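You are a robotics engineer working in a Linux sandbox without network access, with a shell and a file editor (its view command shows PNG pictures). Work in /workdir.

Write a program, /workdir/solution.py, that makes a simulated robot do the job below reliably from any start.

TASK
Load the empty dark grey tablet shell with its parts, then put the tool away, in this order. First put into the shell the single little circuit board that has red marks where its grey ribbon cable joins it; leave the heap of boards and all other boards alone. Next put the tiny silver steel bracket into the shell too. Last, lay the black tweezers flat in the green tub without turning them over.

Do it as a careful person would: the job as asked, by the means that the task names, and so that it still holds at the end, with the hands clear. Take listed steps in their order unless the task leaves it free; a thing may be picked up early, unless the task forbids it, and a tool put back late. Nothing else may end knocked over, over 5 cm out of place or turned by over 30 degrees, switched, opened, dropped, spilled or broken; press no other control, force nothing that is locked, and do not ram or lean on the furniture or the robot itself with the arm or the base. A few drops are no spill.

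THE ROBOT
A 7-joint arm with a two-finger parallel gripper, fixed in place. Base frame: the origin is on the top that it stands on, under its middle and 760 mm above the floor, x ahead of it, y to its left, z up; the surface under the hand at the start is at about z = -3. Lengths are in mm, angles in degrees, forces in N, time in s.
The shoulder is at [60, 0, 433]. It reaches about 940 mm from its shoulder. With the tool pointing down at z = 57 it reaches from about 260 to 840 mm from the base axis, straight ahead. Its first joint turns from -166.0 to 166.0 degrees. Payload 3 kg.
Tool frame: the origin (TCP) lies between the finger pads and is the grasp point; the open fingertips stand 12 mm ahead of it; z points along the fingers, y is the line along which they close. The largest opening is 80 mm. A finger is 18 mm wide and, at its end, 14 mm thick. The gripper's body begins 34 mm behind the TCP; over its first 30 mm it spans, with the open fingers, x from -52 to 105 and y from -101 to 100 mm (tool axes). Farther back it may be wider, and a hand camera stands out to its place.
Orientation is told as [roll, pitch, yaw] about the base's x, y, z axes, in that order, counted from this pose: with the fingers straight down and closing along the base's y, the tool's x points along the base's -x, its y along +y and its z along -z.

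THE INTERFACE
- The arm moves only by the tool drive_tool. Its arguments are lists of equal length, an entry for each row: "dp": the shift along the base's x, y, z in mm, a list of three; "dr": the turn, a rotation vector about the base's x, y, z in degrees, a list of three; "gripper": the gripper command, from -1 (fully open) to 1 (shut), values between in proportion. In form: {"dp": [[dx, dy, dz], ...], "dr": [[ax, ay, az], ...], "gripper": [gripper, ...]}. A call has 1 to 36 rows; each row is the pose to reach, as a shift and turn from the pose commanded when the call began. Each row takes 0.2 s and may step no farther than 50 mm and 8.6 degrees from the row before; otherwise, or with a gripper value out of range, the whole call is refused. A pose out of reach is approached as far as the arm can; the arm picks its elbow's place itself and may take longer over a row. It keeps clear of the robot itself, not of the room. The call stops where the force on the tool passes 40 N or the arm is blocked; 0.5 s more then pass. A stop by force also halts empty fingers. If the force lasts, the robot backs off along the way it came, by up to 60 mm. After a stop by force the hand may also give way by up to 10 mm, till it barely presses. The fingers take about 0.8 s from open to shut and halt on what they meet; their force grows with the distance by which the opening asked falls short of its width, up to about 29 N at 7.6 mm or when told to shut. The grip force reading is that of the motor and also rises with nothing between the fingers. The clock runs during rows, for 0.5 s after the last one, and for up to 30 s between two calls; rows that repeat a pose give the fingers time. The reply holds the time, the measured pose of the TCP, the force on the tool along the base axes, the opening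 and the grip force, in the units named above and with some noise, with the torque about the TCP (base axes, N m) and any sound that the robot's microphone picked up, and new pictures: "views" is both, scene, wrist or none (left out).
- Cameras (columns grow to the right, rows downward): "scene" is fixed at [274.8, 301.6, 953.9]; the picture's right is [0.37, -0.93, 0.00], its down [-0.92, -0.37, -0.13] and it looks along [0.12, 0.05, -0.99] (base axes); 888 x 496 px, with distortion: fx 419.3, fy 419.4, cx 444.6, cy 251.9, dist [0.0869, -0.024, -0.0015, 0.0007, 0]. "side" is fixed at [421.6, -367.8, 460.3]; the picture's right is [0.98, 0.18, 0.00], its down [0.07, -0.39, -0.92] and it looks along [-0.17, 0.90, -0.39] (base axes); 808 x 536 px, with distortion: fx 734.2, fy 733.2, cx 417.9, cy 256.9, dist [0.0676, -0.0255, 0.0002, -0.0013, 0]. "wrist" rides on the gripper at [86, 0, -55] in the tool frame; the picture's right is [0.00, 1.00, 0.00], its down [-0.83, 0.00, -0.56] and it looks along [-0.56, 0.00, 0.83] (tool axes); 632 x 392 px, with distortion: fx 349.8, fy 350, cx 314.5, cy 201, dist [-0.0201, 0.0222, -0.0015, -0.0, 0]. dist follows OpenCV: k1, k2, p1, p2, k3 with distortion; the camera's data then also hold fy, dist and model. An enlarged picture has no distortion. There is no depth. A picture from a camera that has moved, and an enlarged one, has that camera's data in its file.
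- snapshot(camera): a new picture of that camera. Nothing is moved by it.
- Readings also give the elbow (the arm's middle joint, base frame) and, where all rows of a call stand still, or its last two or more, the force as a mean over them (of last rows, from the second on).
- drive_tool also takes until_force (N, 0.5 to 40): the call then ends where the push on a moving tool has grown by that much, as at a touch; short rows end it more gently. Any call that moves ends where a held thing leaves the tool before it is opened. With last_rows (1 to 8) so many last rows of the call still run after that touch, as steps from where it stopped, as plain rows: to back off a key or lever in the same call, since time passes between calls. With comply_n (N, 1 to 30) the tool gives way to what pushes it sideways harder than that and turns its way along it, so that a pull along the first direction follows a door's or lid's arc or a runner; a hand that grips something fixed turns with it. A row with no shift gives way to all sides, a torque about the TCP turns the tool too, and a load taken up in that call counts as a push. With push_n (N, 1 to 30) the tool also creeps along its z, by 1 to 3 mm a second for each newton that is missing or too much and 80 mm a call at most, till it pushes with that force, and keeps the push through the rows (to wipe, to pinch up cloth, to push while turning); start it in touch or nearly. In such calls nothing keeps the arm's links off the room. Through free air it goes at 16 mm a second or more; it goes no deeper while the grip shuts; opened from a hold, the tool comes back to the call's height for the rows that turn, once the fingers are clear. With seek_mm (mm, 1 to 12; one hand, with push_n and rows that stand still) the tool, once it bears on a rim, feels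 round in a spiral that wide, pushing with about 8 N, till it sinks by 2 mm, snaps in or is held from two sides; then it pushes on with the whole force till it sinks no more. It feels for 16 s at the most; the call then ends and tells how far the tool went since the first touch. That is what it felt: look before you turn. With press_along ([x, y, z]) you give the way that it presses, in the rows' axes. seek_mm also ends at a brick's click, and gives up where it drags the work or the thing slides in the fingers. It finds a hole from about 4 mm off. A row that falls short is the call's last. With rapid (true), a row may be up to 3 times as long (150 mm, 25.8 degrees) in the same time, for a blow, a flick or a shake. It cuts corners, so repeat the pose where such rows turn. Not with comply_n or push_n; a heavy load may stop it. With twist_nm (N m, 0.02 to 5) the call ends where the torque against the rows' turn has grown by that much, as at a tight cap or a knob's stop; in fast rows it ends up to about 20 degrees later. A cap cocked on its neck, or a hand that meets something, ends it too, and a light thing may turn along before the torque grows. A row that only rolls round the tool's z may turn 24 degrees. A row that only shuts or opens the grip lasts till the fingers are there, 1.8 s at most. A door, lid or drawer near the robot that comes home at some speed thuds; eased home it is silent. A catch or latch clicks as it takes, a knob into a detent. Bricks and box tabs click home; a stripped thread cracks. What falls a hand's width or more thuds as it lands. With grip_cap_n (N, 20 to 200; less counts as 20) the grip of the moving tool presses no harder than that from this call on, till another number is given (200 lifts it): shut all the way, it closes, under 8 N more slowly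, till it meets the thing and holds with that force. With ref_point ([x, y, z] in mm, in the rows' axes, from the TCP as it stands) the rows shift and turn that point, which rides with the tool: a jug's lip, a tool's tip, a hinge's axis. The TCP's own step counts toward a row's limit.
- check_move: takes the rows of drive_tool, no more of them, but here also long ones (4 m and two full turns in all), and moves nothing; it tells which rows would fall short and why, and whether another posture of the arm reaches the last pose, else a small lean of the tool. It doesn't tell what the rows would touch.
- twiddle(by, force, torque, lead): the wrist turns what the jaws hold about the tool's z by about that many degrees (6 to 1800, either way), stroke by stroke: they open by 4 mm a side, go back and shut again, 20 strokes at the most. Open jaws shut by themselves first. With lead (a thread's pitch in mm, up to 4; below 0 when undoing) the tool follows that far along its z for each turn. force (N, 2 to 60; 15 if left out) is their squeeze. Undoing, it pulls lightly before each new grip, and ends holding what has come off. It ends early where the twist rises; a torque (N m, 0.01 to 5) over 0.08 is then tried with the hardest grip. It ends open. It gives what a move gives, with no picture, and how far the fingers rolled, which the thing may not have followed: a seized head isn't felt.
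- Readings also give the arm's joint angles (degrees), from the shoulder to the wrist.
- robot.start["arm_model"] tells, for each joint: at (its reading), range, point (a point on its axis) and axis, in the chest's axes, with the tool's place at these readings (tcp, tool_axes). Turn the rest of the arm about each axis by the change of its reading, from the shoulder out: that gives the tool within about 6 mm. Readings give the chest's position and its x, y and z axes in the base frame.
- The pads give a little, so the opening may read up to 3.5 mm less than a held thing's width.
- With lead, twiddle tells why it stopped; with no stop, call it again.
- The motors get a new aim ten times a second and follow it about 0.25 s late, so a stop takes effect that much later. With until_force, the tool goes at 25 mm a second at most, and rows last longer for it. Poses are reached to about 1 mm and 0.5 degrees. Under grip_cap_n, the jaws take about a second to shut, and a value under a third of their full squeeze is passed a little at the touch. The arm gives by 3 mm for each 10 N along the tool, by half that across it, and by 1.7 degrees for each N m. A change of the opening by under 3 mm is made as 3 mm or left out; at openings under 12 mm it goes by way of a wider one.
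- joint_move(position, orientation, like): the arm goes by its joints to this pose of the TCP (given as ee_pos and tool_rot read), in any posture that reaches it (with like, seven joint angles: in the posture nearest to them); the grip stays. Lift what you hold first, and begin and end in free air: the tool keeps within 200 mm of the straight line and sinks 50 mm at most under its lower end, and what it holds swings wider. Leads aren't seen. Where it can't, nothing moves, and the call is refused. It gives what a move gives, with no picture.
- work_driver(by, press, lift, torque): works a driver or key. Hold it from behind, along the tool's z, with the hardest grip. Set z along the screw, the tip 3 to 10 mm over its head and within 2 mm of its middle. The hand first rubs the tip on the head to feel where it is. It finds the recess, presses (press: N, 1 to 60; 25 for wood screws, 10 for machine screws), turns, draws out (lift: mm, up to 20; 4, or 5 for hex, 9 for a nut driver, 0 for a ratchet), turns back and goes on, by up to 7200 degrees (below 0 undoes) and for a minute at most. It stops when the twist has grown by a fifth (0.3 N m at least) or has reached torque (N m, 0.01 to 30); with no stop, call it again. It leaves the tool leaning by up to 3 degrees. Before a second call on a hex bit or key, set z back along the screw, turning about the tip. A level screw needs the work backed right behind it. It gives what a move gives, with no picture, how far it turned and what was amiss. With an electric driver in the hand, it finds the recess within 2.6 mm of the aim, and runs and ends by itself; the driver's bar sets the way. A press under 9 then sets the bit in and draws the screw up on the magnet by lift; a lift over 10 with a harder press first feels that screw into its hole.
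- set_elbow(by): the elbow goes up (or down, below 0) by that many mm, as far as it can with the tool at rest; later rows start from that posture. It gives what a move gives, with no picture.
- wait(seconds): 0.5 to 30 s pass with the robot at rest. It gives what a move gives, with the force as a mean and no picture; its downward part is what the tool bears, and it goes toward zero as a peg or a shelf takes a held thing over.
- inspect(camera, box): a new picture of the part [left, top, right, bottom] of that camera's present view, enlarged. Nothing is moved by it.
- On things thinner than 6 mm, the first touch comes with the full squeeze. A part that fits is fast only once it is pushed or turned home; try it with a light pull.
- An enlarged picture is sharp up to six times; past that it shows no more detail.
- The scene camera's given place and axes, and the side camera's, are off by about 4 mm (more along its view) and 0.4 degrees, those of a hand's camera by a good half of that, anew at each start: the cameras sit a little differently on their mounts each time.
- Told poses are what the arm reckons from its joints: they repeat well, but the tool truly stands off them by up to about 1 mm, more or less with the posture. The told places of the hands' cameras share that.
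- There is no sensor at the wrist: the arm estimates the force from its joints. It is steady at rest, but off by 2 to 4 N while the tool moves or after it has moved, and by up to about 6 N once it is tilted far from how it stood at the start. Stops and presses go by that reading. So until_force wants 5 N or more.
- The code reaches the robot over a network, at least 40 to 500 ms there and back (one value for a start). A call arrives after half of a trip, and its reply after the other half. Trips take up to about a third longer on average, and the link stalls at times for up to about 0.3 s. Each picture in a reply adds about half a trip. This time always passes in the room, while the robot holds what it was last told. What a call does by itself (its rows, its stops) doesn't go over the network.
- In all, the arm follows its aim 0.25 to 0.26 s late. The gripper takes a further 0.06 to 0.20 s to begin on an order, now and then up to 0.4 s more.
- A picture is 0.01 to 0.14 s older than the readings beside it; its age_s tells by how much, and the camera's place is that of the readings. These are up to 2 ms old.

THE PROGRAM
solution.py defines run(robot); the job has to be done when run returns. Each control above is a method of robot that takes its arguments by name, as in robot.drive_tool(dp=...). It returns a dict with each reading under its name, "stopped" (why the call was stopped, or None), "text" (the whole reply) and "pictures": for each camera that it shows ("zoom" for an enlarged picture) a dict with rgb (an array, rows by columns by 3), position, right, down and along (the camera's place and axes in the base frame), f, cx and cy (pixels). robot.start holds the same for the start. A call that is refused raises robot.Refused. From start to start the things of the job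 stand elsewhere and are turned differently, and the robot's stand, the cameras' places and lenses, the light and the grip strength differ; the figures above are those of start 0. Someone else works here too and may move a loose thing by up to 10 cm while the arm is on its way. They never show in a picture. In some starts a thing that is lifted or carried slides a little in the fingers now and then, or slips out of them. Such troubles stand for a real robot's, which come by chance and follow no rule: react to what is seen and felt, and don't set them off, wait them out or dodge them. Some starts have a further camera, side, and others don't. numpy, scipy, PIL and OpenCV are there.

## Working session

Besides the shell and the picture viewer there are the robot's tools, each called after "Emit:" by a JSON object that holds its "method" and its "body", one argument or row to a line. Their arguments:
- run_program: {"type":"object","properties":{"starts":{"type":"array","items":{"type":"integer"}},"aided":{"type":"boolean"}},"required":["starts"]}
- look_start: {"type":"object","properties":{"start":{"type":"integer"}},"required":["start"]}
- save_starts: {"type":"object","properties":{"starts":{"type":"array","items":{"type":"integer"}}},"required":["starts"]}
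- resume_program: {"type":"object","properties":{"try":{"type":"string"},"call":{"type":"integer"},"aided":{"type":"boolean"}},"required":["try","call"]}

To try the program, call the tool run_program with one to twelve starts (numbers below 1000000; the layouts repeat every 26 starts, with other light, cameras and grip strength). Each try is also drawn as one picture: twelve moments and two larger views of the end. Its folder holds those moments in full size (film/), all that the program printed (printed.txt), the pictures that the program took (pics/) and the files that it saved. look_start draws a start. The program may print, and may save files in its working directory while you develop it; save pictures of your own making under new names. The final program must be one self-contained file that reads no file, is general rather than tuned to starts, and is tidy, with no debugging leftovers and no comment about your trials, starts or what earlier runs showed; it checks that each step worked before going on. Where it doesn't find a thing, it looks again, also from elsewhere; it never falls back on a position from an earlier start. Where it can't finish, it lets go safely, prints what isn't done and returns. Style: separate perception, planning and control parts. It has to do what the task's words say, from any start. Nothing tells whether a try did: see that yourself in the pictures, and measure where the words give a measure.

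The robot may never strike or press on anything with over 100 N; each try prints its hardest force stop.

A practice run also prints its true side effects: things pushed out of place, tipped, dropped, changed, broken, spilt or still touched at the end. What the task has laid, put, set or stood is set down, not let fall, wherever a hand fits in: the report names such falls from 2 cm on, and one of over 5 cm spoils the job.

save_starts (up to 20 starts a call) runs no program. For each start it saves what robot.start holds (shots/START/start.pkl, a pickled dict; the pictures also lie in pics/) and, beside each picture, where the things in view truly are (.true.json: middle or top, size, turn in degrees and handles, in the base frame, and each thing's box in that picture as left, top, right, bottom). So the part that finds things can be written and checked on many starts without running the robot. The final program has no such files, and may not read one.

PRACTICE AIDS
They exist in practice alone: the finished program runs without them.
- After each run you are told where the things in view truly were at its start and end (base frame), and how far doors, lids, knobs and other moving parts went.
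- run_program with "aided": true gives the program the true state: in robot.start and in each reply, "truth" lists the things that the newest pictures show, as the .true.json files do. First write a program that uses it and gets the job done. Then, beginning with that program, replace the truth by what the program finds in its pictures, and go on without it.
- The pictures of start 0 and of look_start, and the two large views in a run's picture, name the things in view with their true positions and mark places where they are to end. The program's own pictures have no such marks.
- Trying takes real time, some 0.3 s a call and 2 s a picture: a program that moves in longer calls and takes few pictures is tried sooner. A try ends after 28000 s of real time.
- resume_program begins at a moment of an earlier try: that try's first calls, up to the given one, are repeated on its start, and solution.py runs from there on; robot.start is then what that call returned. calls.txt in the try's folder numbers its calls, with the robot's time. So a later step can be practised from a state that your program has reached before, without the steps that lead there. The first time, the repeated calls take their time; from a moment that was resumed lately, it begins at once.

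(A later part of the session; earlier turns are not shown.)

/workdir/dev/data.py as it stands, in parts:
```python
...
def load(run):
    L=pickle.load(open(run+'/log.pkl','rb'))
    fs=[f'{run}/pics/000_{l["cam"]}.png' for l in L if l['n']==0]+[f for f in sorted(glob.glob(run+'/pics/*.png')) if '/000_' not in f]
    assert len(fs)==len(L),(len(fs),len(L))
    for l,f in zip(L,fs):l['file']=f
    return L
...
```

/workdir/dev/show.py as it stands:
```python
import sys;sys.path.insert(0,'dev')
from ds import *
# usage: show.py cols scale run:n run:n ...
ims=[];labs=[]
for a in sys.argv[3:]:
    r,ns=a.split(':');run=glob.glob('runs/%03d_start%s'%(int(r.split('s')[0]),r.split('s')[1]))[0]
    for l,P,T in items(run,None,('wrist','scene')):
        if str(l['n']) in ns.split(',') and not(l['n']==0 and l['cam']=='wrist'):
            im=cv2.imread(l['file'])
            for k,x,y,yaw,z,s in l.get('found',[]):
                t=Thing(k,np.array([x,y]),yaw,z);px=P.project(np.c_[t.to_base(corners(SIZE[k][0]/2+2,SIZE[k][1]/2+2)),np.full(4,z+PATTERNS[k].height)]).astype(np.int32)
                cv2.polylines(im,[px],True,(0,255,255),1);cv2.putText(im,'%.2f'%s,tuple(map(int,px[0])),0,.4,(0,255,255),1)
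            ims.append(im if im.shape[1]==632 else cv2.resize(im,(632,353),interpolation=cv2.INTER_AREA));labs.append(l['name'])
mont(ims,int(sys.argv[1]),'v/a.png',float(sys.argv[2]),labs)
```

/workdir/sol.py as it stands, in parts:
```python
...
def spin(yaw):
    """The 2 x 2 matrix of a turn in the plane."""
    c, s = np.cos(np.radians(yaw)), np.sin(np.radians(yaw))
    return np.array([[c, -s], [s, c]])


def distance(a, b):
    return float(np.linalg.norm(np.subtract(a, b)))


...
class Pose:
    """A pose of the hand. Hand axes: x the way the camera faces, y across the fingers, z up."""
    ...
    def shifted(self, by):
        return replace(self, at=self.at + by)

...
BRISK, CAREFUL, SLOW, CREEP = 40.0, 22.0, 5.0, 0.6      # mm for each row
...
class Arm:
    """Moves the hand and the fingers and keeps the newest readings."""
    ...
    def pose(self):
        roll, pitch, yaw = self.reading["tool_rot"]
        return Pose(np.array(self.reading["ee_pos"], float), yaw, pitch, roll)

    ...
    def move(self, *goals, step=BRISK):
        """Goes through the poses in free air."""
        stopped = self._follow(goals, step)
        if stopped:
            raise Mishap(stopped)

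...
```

Emit:
{"method": "resume_program", "body": {
  "try": "018_start18",
  "call": 34,
  "aided": true
}}

```text
start 18: the program ran to its end; ended at 105 s after 8 calls; force stops 0; side effects: reel board is still touched; picture: runs/019_start18/film.png
truly, at the start (base frame, mm): returned board middle [417.0, 601.0, 34.0], turned -45.0 degrees; tablet shell middle [251.0, 458.0, 5.0], turned 156.0 degrees; steel bracket middle [387.0, 567.0, 34.0], turned 25.0 degrees; tweezers middle [576.0, 501.0, 4.0], turned -14.0 degrees; green pass tub inside top [375.0, 332.0, 2.0], turned 135.0 degrees; charging board middle [51.0, 624.0, 13.0], turned 83.0 degrees; charging board middle [8.0, 624.0, 10.0], turned 71.0 degrees; charging board middle [43.0, 644.0, 15.0], turned 75.0 degrees; charging board middle [61.0, 655.0, 19.0], turned 81.0 degrees; charging board middle [26.0, 611.0, 3.0], turned 81.0 degrees; charging board middle [-10.0, 608.0, 3.0], turned 67.0 degrees; charging board middle [14.0, 659.0, 14.0], turned 61.0 degrees; face-down charging board middle [-6.0, 634.0, 5.0], turned 64.0 degrees; charging board middle [59.0, 648.0, 11.0], turned 77.0 degrees; charging board middle [23.0, 636.0, 5.0], turned 77.0 degrees; charging board middle [69.0, 611.0, 1.0], turned 97.0 degrees
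truly, at the end (base frame, mm): returned board middle [390.0, 590.0, 45.0], turned -93.0 degrees; tablet shell middle [251.0, 457.0, 5.0], turned 157.0 degrees; steel bracket middle [375.0, 563.0, 34.0], turned 8.0 degrees; tweezers middle [576.0, 501.0, 4.0], turned -14.0 degrees; green pass tub inside top [375.0, 332.0, 2.0], turned 135.0 degrees; sponge middle [397.0, 576.0, 16.0]; ribbon cable middle [389.0, 548.0, 32.0], turned to 42.9 degrees (shut 0.0, open 120.0); ribbon cable middle [386.0, 487.0, 9.0], turned to -13.7 degrees (shut 0.0, open 120.0); earth cord middle [279.0, 700.0, 2.0]; strap snap middle [224.0, 622.0, 11.0], turned -1.0 degrees; tweezer leg middle [573.0, 499.0, 4.0], turned to -0.0 degrees (shut 0.0, open 3.0); wrist strap middle [186.0, 622.0, 11.0], its own corners [[219.0, 624.0, 1.0], [218.0, 620.0, 1.0], [218.0, 620.0, 22.0], [218.0, 624.0, 22.0]], 17% lying open; green pass tub middle [375.0, 332.0, 18.0], turned 135.0 degrees; foam sheet middle [174.0, 432.0, 0.0], its own corners [[351.0, 472.0, 1.0], [203.0, 590.0, 1.0], [-2.0, 393.0, -2.0], [145.0, 275.0, -2.0]], 100% lying open; charging board middle [101.0, 675.0, 3.0], turned 90.0 degrees; charging board middle [91.0, 647.0, 2.0], turned 80.0 degrees
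truly, parts that move: ribbon cable turns from 0 (shut) to 120 (open) degrees: 4.4 at the start, 4.4 to 5.3 on the way, 5.3 at the end; ribbon cable turns from 0 (shut) to 120 (open) degrees: 8.2 at the start, 8.2 to 8.6 on the way, 8.6 at the end; tweezer leg turns from 0 (shut) to 3 (open) degrees: -0 at the start, -0 to -0 on the way, -0 at the end; ribbon cable turns from 0 (shut) to 120 (open) degrees: -8.6 at the start, -8.6 to -8.6 on the way, -8.6 at the end; ribbon cable turns from 0 (shut) to 120 (open) degrees: 8.9 at the start, 8.9 to 8.9 on the way, 8.9 at the end; ribbon cable turns from 0 (shut) to 120 (open) degrees: 5.9 at the start, 5.9 to 5.9 on the way, 5.9 at the end; ribbon cable turns from 0 (shut) to 120 (open) degrees: 9.8 at the start, 9.8 to 9.8 on the way, 9.8 at the end; ribbon cable turns from 0 (shut) to 120 (open) degrees: 7.2 at the start, 7.2 to 8 on the way, 8 at the end
```

```bash
cd /workdir && cat runs/019*/printed.txt | sed 's/\.0//g' | cut -c1-170 | head -12
```

```text
[415. 605.  52.] 15 0 [415.1 604.7  52.8] [([415, 603, 44], [39, 49]), ([387, 565, 34], [32, 35]), ([403, 585, 16], None)]
[415. 605.  52.] 15 0 [415.6 605.   52.3] [([415, 604, 43], [38, 48]), ([385, 565, 34], [32, 35]), ([402, 583, 16], None)]
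[415. 605.  52.] 15 0 [414.7 604.4  52.7] [([414, 603, 44], [39, 49]), ([380, 565, 35], [33, 37]), ([400, 581, 18], None)]
[415. 605.  52.] 15 0 [415.7 605.5  53.2] [([415, 604, 44], [39, 49]), ([377, 567, 37], [34, 39]), ([398, 581, 19], None)]
[415. 605.  54.] 15 0 [414.8 604.1  53.1] [([414, 603, 44], [39, 49]), ([376, 567, 37], [34, 39]), ([397, 580, 19], None)]
[411. 603.  54.] 15 0 [411.7 603.4  54.1] [([411, 602, 45], [40, 50]), ([373, 568, 38], [35, 40]), ([395, 579, 20], None)]
[403. 598.  54.] 15 0 [402.5 598.2  53.3] [([402, 597, 44], [39, 50]), ([374, 565, 35], [33, 37]), ([396, 577, 18], None)]
[391. 591.  54.] 15 0 [391.2 590.9  53.8] [([390, 590, 45], [40, 50]), ([375, 563, 34], [32, 35]), ([397, 576, 16], None)]
                                                                                                                                                                          
```

```bash
cd /workdir && cat > dev/x2.py <<'E'

def run(robot):
    arm=Arm(robot);arm.opening=0;d=np.r_[spin(-73)[:,0],0]
    for by in [d*10]*4+[np.array([0,0,8.])]*2+[-d*20]*2:
        arm.move(arm.pose.shifted(by),step=SLOW);T={t['name']:t for t in arm.reading['truth']}
        print(arm.pose.at,[T[k]['centre'] for k in('returned board','steel bracket','sponge') if k in T],[t['centre'][2] for t in arm.reading['truth'] if t['name']=='ribbon cable' and distance(t['centre'][:2],arm.pose.at[:2])<130])
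    print(' '*3000)
E
cat sol.py dev/x2.py > solution.py
```

```text
(no output)
```

Emit:
{"method": "resume_program", "body": {
  "try": "018_start18",
  "call": 34,
  "aided": true
}}

```text
start 18: the program ran to its end; ended at 108 s after 8 calls; force stops 0; side effects: reel board is still touched; picture: runs/020_start18/film.png
truly, at the start (base frame, mm): returned board middle [417.0, 601.0, 34.0], turned -45.0 degrees; tablet shell middle [251.0, 458.0, 5.0], turned 156.0 degrees; steel bracket middle [387.0, 567.0, 34.0], turned 25.0 degrees; tweezers middle [576.0, 501.0, 4.0], turned -14.0 degrees; green pass tub inside top [375.0, 332.0, 2.0], turned 135.0 degrees; charging board middle [51.0, 624.0, 13.0], turned 83.0 degrees; charging board middle [8.0, 624.0, 10.0], turned 71.0 degrees; charging board middle [43.0, 644.0, 15.0], turned 75.0 degrees; charging board middle [61.0, 655.0, 19.0], turned 81.0 degrees; charging board middle [26.0, 611.0, 3.0], turned 81.0 degrees; charging board middle [-10.0, 608.0, 3.0], turned 67.0 degrees; charging board middle [14.0, 659.0, 14.0], turned 61.0 degrees; face-down charging board middle [-6.0, 634.0, 5.0], turned 64.0 degrees; charging board middle [59.0, 648.0, 11.0], turned 77.0 degrees; charging board middle [23.0, 636.0, 5.0], turned 77.0 degrees; charging board middle [69.0, 611.0, 1.0], turned 97.0 degrees
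truly, at the end (base frame, mm): returned board middle [414.0, 605.0, 55.0], turned -73.0 degrees; tablet shell middle [251.0, 458.0, 5.0], turned 156.0 degrees; steel bracket middle [376.0, 623.0, 0.0], turned 18.0 degrees; tweezers middle [576.0, 501.0, 4.0], turned -14.0 degrees; green pass tub inside top [375.0, 332.0, 2.0], turned 135.0 degrees; sponge middle [418.0, 578.0, 31.0]; ribbon cable middle [428.0, 562.0, 59.0], turned to -6.9 degrees (shut 0.0, open 120.0); ribbon cable middle [448.0, 499.0, 62.0], turned to 9.2 degrees (shut 0.0, open 120.0); earth cord middle [279.0, 700.0, 2.0]; strap snap middle [224.0, 622.0, 11.0], turned -1.0 degrees; tweezer leg middle [573.0, 499.0, 4.0], turned to -0.0 degrees (shut 0.0, open 3.0); wrist strap middle [186.0, 622.0, 11.0], its own corners [[219.0, 624.0, 1.0], [218.0, 620.0, 1.0], [218.0, 620.0, 22.0], [218.0, 624.0, 22.0]], 17% lying open; green pass tub middle [375.0, 332.0, 18.0], turned 135.0 degrees; foam sheet middle [174.0, 432.0, 0.0], its own corners [[351.0, 472.0, 1.0], [203.0, 590.0, 1.0], [-2.0, 393.0, -2.0], [145.0, 275.0, -2.0]], 100% lying open; charging board middle [101.0, 675.0, 3.0], turned 90.0 degrees; ribbon cable middle [111.0, 731.0, 15.0], turned to -8.6 degrees (shut 0.0, open 120.0)
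truly, parts that move: ribbon cable turns from 0 (shut) to 120 (open) degrees: 23 at the start, 23 to 23 on the way, 23 at the end; ribbon cable turns from 0 (shut) to 120 (open) degrees: -12.5 at the start, -12.5 to -12.5 on the way, -12.5 at the end; tweezer leg turns from 0 (shut) to 3 (open) degrees: -0 at the start, -0 to -0 on the way, -0 at the end; ribbon cable turns from 0 (shut) to 120 (open) degrees: 25.4 at the start, 25.4 to 25.4 on the way, 25.4 at the end; ribbon cable turns from 0 (shut) to 120 (open) degrees: -16.7 at the start, -16.7 to -16.7 on the way, -16.7 at the end; ribbon cable turns from 0 (shut) to 120 (open) degrees: 33 at the start, 33 to 33 on the way, 33 at the end; ribbon cable turns from 0 (shut) to 120 (open) degrees: -31.1 at the start, -31.1 to -31.1 on the way, -31.1 at the end; ribbon cable turns from 0 (shut) to 120 (open) degrees: 33.5 at the start, 33.5 to 33.5 on the way, 33.5 at the end
```

```bash
cd /workdir && cat runs/020*/printed.txt | sed 's/\.0//g' | cut -c1-170 | head -8; grep "SEEN 0" runs/018_start16/printed.txt; python3 dev/show.py 3 0.7 18s16:0,4 18s17:72 18s13:72,94,96
```

```text
[417.9 595.4  48.2] [[417, 596, 39], [388, 566, 34], [404, 586, 16]] [25, 5]
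[421.3 586.2  48.1] [[421, 587, 39], [389, 565, 34], [406, 583, 16]] [21, 2]
[423.6 575.6  48.1] [[423, 576, 39], [393, 561, 34], [412, 578, 16]] [20, 1]
[426.5 566.5  48. ] [[426, 567, 39], [398, 553, 34], [418, 572, 16]] [20, 1]
[426.4 566.7  56.6] [[426, 567, 48], [398, 554, 38], [419, 570, 19]] [26, 3]
[426.1 566.6  63.8] [[426, 567, 55], [398, 555, 42], [421, 568, 23]] [33, 6]
[421.  585.6  64.2] [[420, 587, 55], [398, 557, 43], [421, 570, 23]] [44, 18]
[415.3 604.6  64.3] [[414, 605, 55], [376, 623, 0], [418, 578, 31]] [59, 63]
   SEEN 0 tub [442.8 259. ] yaw 45 z 0.0 s 0.90 err 4.0 
   SEEN 0 shell NONE 
   SEEN 0 belt console [640.9 -28.2] yaw 136 z 0.0 s 0.66 [0.55]
   SEEN 0 sponge [468.5 514.3] yaw 46 z 0.0 s 0.55 err 6.8 
   SEEN 0 screw shaker [221.3 415. ] yaw -90 z 0.0 s 0.87 [0.63]
   SEEN 0 tweezers [586.1 358.9] yaw -80 z 0.0 s 0.65 err 4.8 
```

View /workdir/v/a.png

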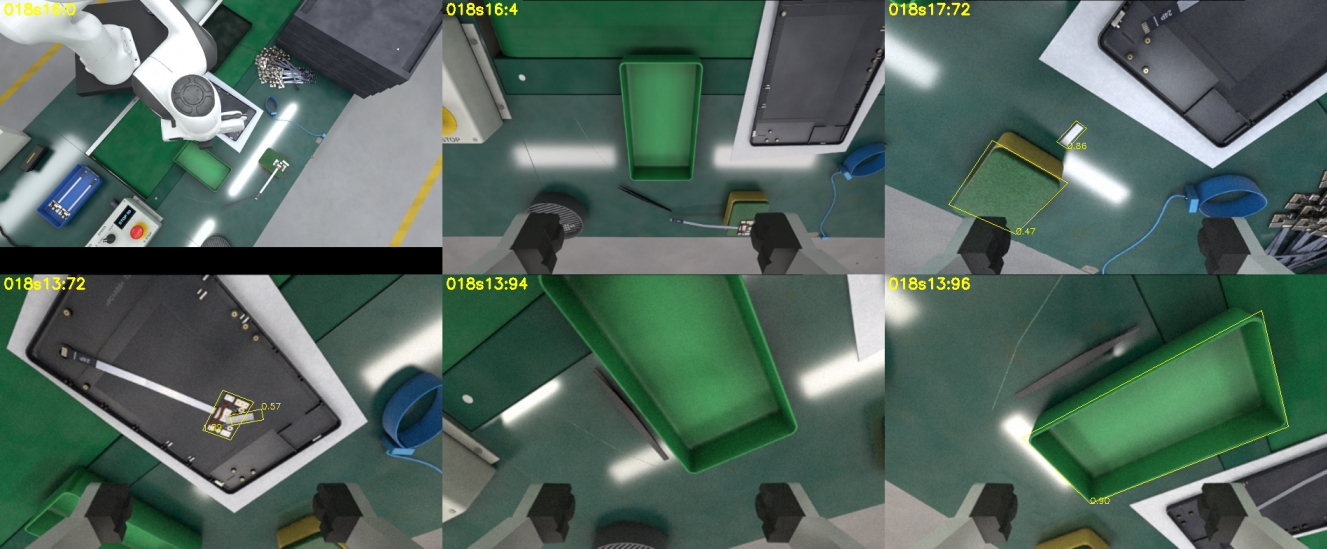

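```bash
cd /workdir && cat > dev/x2.py <<'E'

def run(robot):
    arm=Arm(robot)
    def st(n):print(n,arm.reading['time'],arm.reading['joint angles'],arm.reading['elbow'],arm.reading['ee_pos'],arm.reading['text'][-200:].split('\n')[-1])
    st('now');print([j['range'] for j in robot.start['arm_model']['joints']] if 'arm_model' in robot.start and 'joints' in robot.start['arm_model'] else '')
    arm.reading=robot.set_elbow(by=200);st('elbow')
    arm.move(Pose(np.array([400,330,220.]),80));st('moved')
    arm.reading=robot.set_elbow(by=200);st('elbow')
    print(' '*3000)
E
cat sol.py dev/x2.py > solution.py; python3 - <<'E'
import pickle
for s in range(26):
    d=pickle.load(open(f'/workdir/shots/{s}/start.pkl','rb'));print(s,[round(x) for x in d['joint angles']],end=' | ')
print(str(d['arm_model'])[:900])
E
grep -E "^(7[0-9]|8[0-2]) |TRUTH brac" runs/018_start14/printed.txt | awk '/^71/{f=1} f' | cut -c1-120 | head -9
```

```text
0 [56, -7, 38, 146, 7, 40, 88] | 1 [-125, 2, -3, 146, 0, 31, -129] | 2 [73, 7, 0, 135, 0, 38, 73] | 3 [-71, 6, -1, 129, 0, 46, -72] | 4 [92, 8, -4, 140, 1, 32, 87] | 5 [20, -18, 2, 157, 1, 41, 22] | 6 [29, 7, 1, 136, 0, 37, 30] | 7 [26, 55, 89, 145, -69, 62, -195] | 8 [63, -16, 36, 159, 16, 35, 84] | 9 [76, 11, 1, 130, 0, 39, 78] | 10 [18, -5, 3, 153, 0, 31, 21] | 11 [-90, -15, 0, 159, 0, 36, -90] | 12 [-69, 2, 0, 152, 0, 26, -69] | 13 [130, 15, -24, 128, 10, 38, 98] | 14 [57, -12, 2, 150, 0, 42, 58] | 15 [98, 12, -9, 129, 3, 39, 87] | 16 [40, -3, 2, 149, 0, 34, 42] | 17 [76, -5, 3, 142, 0, 42, 78] | 18 [119, 17, -26, 125, 12, 40, 86] | 19 [-36, -3, 0, 142, 0, 41, -36] | 20 [-50, 7, 38, 140, -7, 35, -6] | 21 [53, 5, 1, 148, 0, 28, 54] | 22 [74, -2, 2, 146, 0, 36, 76] | 23 [-77, -3, 0, 155, 0, 29, -77] | 24 [80, 0, 1, 145, 0, 35, 80] | 25 [-49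, -10, -1, 154, 0, 36, -49] | {'at': [-48.6, -10.35, -1.04, 154.3, -0.29, 36.1, -49.32], 'range': [[-164.0, 164.0], [-99.0, 99.0], [-164.0, 164.0], [6.0, 174.0], [-164.0, 164.0], [-33.0, 179.0], [-209.0, 119.0]], 'point': [[60.0, 0.0, 0.0], [60.0, 0.0, 0.0], [22.4, 42.6, 310.9], [75.0, -19.3, 325.7], [265.2, -241.7, 63.8], [265.2, -241.7, 63.8], [322.5, -308.4, -43.3]], 'axis': [[0.0, 0.0, 1.0], [0.7501, 0.6613, 0.0], [-0.1189, 0.1348, 0.9837], [0.7618, 0.6478, 0.0033], [0.3833, -0.4466, -0.8085], [0.7591, 0.6509, 0.0003], [-0.0003, 0.0008, -1.0]], 'slides': [False, False, False, False, False, False, False], 'tcp': [322.4, -308.3, -143.3], 'tool_axes': [[-1.0, 0.0012, 0.0003], [0.0012, 1.0, 0.0008], [-0.0003, 0.0008, -1.0]]}
71 take.travel bracket 177.3 [326.2, 535.5, 87.5] [0, 0, 48] Fz 0.0 w 79.5 0.0 q 112 14  
   TRUTH bracket [376. 505.] yaw 137 z 0.0 s 0.00 by 60
73 take.pinch bracket 180.6 [324.1, 534.9, 53.5] [0, 0, 48] Fz 1.1 w 36.4 0.0 q 111 14  
74 take.pinch.feel bracket 183.4 [324.8, 534.9, 16.1] [0, 0, 48] Fz -1.5 w 36.4 0.1 q 107 14  
75 take.pinch.feel bracket 185.9 [324.7, 535.0, 12.4] [0, 0, 48] Fz -0.1 w 36.4 0.1 q 107 14 stopped in row 9: the force
76 take.pinch bracket 186.8 [324.7, 535.0, 12.4] [0, 0, 48] Fz -0.3 w 36.4 0.1 q 107 14  
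77 take.pinch.work_fingers bracket 189.2 [324.8, 535.0, 12.3] [0, 0, 48] Fz -0.6 w 0.0 17.1 q 107 14  
78 take.unhand.work_fingers bracket 193.4 [324.7, 534.8, 12.5] [0, 0, 48] Fz -1.4 w 36.0 0.0 q 107 14  
79 take.unhand bracket 195.4 [325.1, 535.1, 27.8] [0, 0, 48] Fz -1.0 w 36.0 0.2 q 108 14  
```

Emit:
{"method": "resume_program", "body": {
  "try": "018_start18",
  "call": 131
}}

```text
start 18: the program ran to its end; ended at 341 s after 3 calls; force stops 0; side effects: shell was pushed out of place; sponge was pushed out of place; steel bracket was let fall 3 cm into its place; picture: runs/021_start18/film.png
truly, at the start (base frame, mm): returned board middle [417.0, 601.0, 34.0], turned -45.0 degrees; tablet shell middle [251.0, 458.0, 5.0], turned 156.0 degrees; steel bracket middle [387.0, 567.0, 34.0], turned 25.0 degrees; tweezers middle [576.0, 501.0, 4.0], turned -14.0 degrees; green pass tub inside top [375.0, 332.0, 2.0], turned 135.0 degrees; charging board middle [51.0, 624.0, 13.0], turned 83.0 degrees; charging board middle [8.0, 624.0, 10.0], turned 71.0 degrees; charging board middle [43.0, 644.0, 15.0], turned 75.0 degrees; charging board middle [61.0, 655.0, 19.0], turned 81.0 degrees; charging board middle [26.0, 611.0, 3.0], turned 81.0 degrees; charging board middle [-10.0, 608.0, 3.0], turned 67.0 degrees; charging board middle [14.0, 659.0, 14.0], turned 61.0 degrees; face-down charging board middle [-6.0, 634.0, 5.0], turned 64.0 degrees; charging board middle [59.0, 648.0, 11.0], turned 77.0 degrees; charging board middle [23.0, 636.0, 5.0], turned 77.0 degrees; charging board middle [69.0, 611.0, 1.0], turned 97.0 degrees
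truly, at the end (base frame, mm): returned board middle [121.0, 324.0, 3.0], turned -88.0 degrees; tablet shell middle [110.0, 287.0, 3.0], turned 161.0 degrees; steel bracket middle [112.0, 292.0, 2.0], turned 91.0 degrees; tweezers middle [576.0, 501.0, 4.0], turned -14.0 degrees; green pass tub inside top [375.0, 332.0, 2.0], turned 135.0 degrees; green pass tub middle [375.0, 332.0, 18.0], turned 135.0 degrees; sponge middle [188.0, 350.0, 24.0]; emergency stop middle [554.0, 109.0, 86.0], slid to 0.0 (shut 0.0, open 6.0); tweezer leg middle [573.0, 499.0, 4.0], turned to -0.0 degrees (shut 0.0, open 3.0); foam sheet middle [174.0, 432.0, 0.0], its own corners [[350.0, 472.0, 1.0], [203.0, 590.0, 1.0], [-3.0, 392.0, -2.0], [145.0, 274.0, -2.0]], 100% lying open; screw shaker middle [668.0, 336.0, 15.0], turned 155.0 degrees; tiny screw middle [676.0, 362.0, 17.0], turned 143.0 degrees; tiny screw middle [680.0, 354.0, 17.0], turned 119.0 degrees; tiny screw middle [685.0, 351.0, 17.0], turned -152.0 degrees; tiny screw middle [685.0, 364.0, 17.0], turned 169.0 degrees; tiny screw middle [686.0, 357.0, 17.0], turned -156.0 degrees
truly, parts that move: ribbon cable turns from 0 (shut) to 120 (open) degrees: 23 at the start, 23 to 23 on the way, 23 at the end; ribbon cable turns from 0 (shut) to 120 (open) degrees: -12.5 at the start, -12.5 to -12.5 on the way, -12.5 at the end; tweezer leg turns from 0 (shut) to 3 (open) degrees: -0 at the start, -0 to -0 on the way, -0 at the end; ribbon cable turns from 0 (shut) to 120 (open) degrees: 23.5 at the start, 23.5 to 23.5 on the way, 23.5 at the end; ribbon cable turns from 0 (shut) to 120 (open) degrees: 8.6 at the start, 8.6 to 8.6 on the way, 8.6 at the end; ribbon cable turns from 0 (shut) to 120 (open) degrees: 23.5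 at the start, 23.5 to 23.5 on the way, 23.5 at the end; ribbon cable turns from 0 (shut) to 120 (open) degrees: 8.6 at the start, 8.6 to 8.7 on the way, 8.7 at the end; ribbon cable turns from 0 (shut) to 120 (open) degrees: 23.2 at the start, 23.2 to 23.2 on the way, 23.2 at the end
```

```bash
cd /workdir && cat runs/021*/printed.txt | cut -c1-220 | head -6
```

```text
now 335.7 [163.7, -98.7, -92.7, 97.1, -99.1, 88.3, 39.4] [382.0, -9.0, 382.0] [536.3, 445.3, 151.2] chest axes: [[1.0, 0.0, 0.0], [0.0, 1.0, 0.0], [0.0, 0.0, 1.0]]

elbow 336.8 [163.7, -98.7, -92.7, 97.1, -99.1, 88.3, 39.4] [382.0, -9.0, 382.0] [536.3, 445.3, 151.2] chest axes: [[1.0, 0.0, 0.0], [0.0, 1.0, 0.0], [0.0, 0.0, 1.0]]
moved 339.2 [139.1, -78.8, -93.7, 135.5, -84.7, 79.4, 13.8] [349.0, -140.9, 488.9] [400.0, 330.1, 219.8] chest axes: [[1.0, 0.0, 0.0], [0.0, 1.0, 0.0], [0.0, 0.0, 1.0]]
elbow 341.2 [150.6, -31.8, -110.7, 139.0, -49.6, 40.2, -1.3] [265.1, -27.1, 686.0] [399.8, 330.0, 220.3] chest axes: [[1.0, 0.0, 0.0], [0.0, 1.0, 0.0], [0.0, 0.0, 1.0]]
                                                                                                                                                                                                                            
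```

```bash
cd /workdir && wc -l src/*.py && cat src/10_model.py src/20_picture.py
```

```text
  111 src/10_model.py
   99 src/20_picture.py
  349 src/21_find.py
   96 src/22_bench.py
  422 src/30_plan.py
  149 src/40_control.py
  183 src/50_job.py
 1409 total
"""Loads the tablet shell with the marked board and the bracket, then lays the tweezers in the tub.

Parts: things and geometry, perception, planning, control, and the job that ties them together.
Lengths are in mm, angles in degrees, forces in N, places in the robot's base frame.
"""
import itertools
from dataclasses import dataclass, replace
from functools import cached_property
from typing import Callable

import cv2
import numpy as np
from scipy import ndimage, optimize
from scipy.spatial.transform import Rotation

# ======================================================================================
# Things and geometry
# ======================================================================================

PARTS = BOARD, BRACKET, TWEEZERS = "board", "bracket", "tweezers"
SHELL, TUB, SPONGE, SHAKER, CONSOLE = "shell", "tub", "sponge", "screw shaker", "belt console"

# Length along the thing's own x, width and height. The board's x runs along its ribbon,
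# that of the tweezers towards their tips.
SIZE = {
    BOARD: (26, 44, 3.5), BRACKET: (26, 8, 3), TWEEZERS: (120, 7, 9), SHELL: (236, 146, 9),
    TUB: (190, 100, 35), SPONGE: (92, 67, 32), SHAKER: (110, 110, 30), CONSOLE: (208, 146, 58),
}
RIBBON_LENGTH, RIBBON_WIDTH = 132, 8
FLOOR = {SHELL: 3.0, TUB: 2.0, SPONGE: 32.0}                      # height at which they bear a load
FLAT = {SHELL: (72, 60), TUB: (84, 38), SPONGE: (41, 27)}         # half sizes of the level part
SHELL_INSIDE = (108, 62)
STOP_BUTTON = (56, -36)


def spin(yaw):
    """The 2 x 2 matrix of a turn in the plane."""
    c, s = np.cos(np.radians(yaw)), np.sin(np.radians(yaw))
    return np.array([[c, -s], [s, c]])


def distance(a, b):
    return float(np.linalg.norm(np.subtract(a, b)))


def wrap(angle, period=360.0):
    return (angle + period / 2) % period - period / 2


def corners(half_x, half_y):
    return np.array([[1, 1], [-1, 1], [-1, -1], [1, -1]]) * [half_x, half_y]


def grid(*axes):
    """All combinations of the given coordinates, one to a row."""
    return np.stack(np.meshgrid(*axes, indexing="ij"), -1).reshape(-1, len(axes)).astype(float)


@dataclass(frozen=True, eq=False)
class Thing:
    """Where a thing lies: its middle, its turn and the height of what it rests on."""
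    kind: str
    xy: np.ndarray
    yaw: float
    z: float = 0.0
    score: float = 0.0

    def to_base(self, points):
        return np.asarray(points, float) @ spin(self.yaw).T + self.xy

    def to_own(self, points):
        return (np.asarray(points, float) - self.xy) @ spin(self.yaw)

    def covers(self, points, margin=0.0):
        return bool(np.all(np.abs(self.to_own(points)) <= np.array(SIZE[self.kind][:2]) / 2 + margin))

    def outline(self):
        return self.to_base(corners(SIZE[self.kind][0] / 2, SIZE[self.kind][1] / 2))

    def underside(self):
        points = self.to_base(grid(np.linspace(-0.5, 0.5, 13), np.linspace(-0.5, 0.5, 7)) * SIZE[self.kind][:2])
        return np.insert(points, 2, self.z, axis=1)

    def shift_from(self, other):
        """How far a corner of this sighting lies from the nearest corner of the other, at most."""
        gaps = np.linalg.norm(self.outline()[:, None] - other.outline()[None], axis=2)
        return float(gaps.min(axis=1).max())


@dataclass(frozen=True, eq=False)
class Pose:
    """A pose of the hand. Hand axes: x the way the camera faces, y across the fingers, z up."""
    at: np.ndarray
    yaw: float
    pitch: float = 0.0
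    roll: float = 0.0

    @property
    def turn(self):
        return Rotation.from_euler("xyz", [self.roll, self.pitch, self.yaw], degrees=True)

    def shifted(self, by):
        return replace(self, at=self.at + by)

    def raised(self, by):
        return self.shifted([0, 0, by])

    def at_height(self, z):
        return self.raised(z - self.at[2])


# ======================================================================================
# Perception
# ======================================================================================

PAD_EDGES = np.array([[-9, 10.5, -10], [-9, 10.5, 6.4], [-9, 1.5, 14.5]])   # hand axes, y from the pad's face
FINGER_HULL = np.vstack([grid([-10, 10], [-3, 17], [-14, 5]), grid([-13, 13], [-3, 34], [22])])


def colour_cast(rgb):
    """The tint, as a factor for each colour, of the nearly grey parts of a picture."""
    pixels = np.asarray(rgb, np.float32)[::2, ::2].reshape(-1, 3)
    pixels = pixels[(pixels.min(axis=1) > 90) & (pixels.max(axis=1) < 240)]
    tints, cast = pixels / pixels[:, 1:2], np.ones(3, np.float32)
    for tolerance in (0.16, 0.1, 0.07):
        grey = tints[np.abs(tints - cast).max(axis=1) < tolerance]
        if len(grey) > 100:
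            cast = np.median(grey, axis=0)
    return cast


class Picture:
    """A camera's picture with its geometry. `offset` corrects the camera's told place."""

    def __init__(self, data, cast=1.0, offset=0.0):
        rgb = np.asarray(data["rgb"], np.float32)
        self.rgb = np.where(rgb > 248, rgb, np.minimum(rgb / cast, 255))
        self.usable = np.ones(self.rgb.shape[:2], np.float32)
        self.usable[:2] = 0
        self.place = np.asarray(data["position"], float) + offset
        self.axes = np.array([data["right"], data["down"], data["along"]], float)
        self.focal = np.array([data["f"], data.get("fy", data["f"])], float)
        self.centre = np.array([data["cx"], data["cy"]], float)
        self.distortion = np.asarray(data.get("dist", np.zeros(5)), float)

    def project(self, points):
        """The pixels at which points appear; far off the picture for those out of view."""
        local = (np.asarray(points, float) - self.place) @ self.axes.T
        x, y = (np.clip(local[..., i] / np.maximum(local[..., 2], 1e-6), -1.5, 1.5) for i in (0, 1))
        k1, k2, p1, p2, k3 = self.distortion
        r2 = x * x + y * y
        gain = 1 + r2 * (k1 + r2 * (k2 + r2 * k3))
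        bent = np.stack([x * gain + 2 * p1 * x * y + p2 * (r2 + 2 * x * x),
                         y * gain + 2 * p2 * x * y + p1 * (r2 + 2 * y * y)], axis=-1)
        return bent * self.focal + self.centre

    def aim(self):
        """The spot of the bench in the middle of the picture."""
        return (self.place - self.axes[2] * self.place[2] / self.axes[2, 2])[:2]

    def frames(self, thing):
        """Whether the whole top of the thing is within the picture's borders."""
        pixels = self.project(np.insert(thing.outline(), 2, thing.z + SIZE[thing.kind][2], axis=1))
        return bool(np.all((pixels > 0) & (pixels < self.usable.shape[::-1])))

    def hide(self, points):
        """Marks the part of the picture that a body with these corners covers as unusable."""
        cv2.fillConvexPoly(self.usable, cv2.convexHull(self.project(points).astype(np.int32)), 0)

    def sample(self, places, z):
        """The colours seen at a grid of places on a level plane, and which of them the picture shows."""
        pixels = self.project(np.insert(places, 2, z, axis=2)).astype(np.float32)
        rgb = cv2.remap(self.rgb, pixels, None, cv2.INTER_LINEAR, borderMode=cv2.BORDER_REPLICATE)
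        return rgb, cv2.remap(self.usable, pixels, None, cv2.INTER_NEAREST)


def on_fingers(points, pose, opening):
    """Points given for one finger, in the base frame for each of the two."""
    return [pose.turn.apply((points + [0, opening / 2, 0]) * [1, side, 1]) + pose.at for side in (1, -1)]


def board_hulls(board):
    """The corners of a board and of its ribbon, which hangs down to the bench from a raised one."""
    heights = np.maximum(board.z + np.repeat([2, -4, -18], 2), 4)
    return (np.insert(board.to_base(corners(14, 23)), 2, board.z + 2, axis=1),
            np.column_stack([board.to_base(grid([13, 80, 148], [-6, 6])), heights]))


def find_mount_error(data, pose, opening):
    """How far the wrist camera sits from its told place, in hand axes, from where it shows the pads."""
    picture = Picture(data)
    light = np.log(picture.rgb.mean(axis=2) + 20)
    pads, seen = on_fingers(PAD_EDGES, pose, opening), []
    for pad in pads:
        upper, corner, lower = picture.project(pad)
        wedge = np.zeros((61, 61), np.float32)
        cv2.fillConvexPoly(wedge, np.int32([4 * (upper - corner), (0, 0), 4 * (lower - corner)]) + 30, 1)
        edges = ndimage.gaussian_filter(wedge, 3) - ndimage.gaussian_filter(wedge, 0.8)
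        match = cv2.filter2D(light, -1, edges - np.abs(edges) * edges.sum() / np.abs(edges).sum())
        rows, columns = np.indices(match.shape)
        match[np.hypot(columns - corner[0], rows - corner[1]) > 32] = -np.inf
        seen.append(np.unravel_index(match.argmax(), match.shape)[::-1])

    def misfit(error):
        return (picture.project([pad[1] - pose.turn.apply(error) for pad in pads]) - seen).ravel()

    fit = optimize.least_squares(misfit, np.zeros(3))
    return fit.x if np.abs(fit.fun).max() < 5 else np.zeros(3)
```

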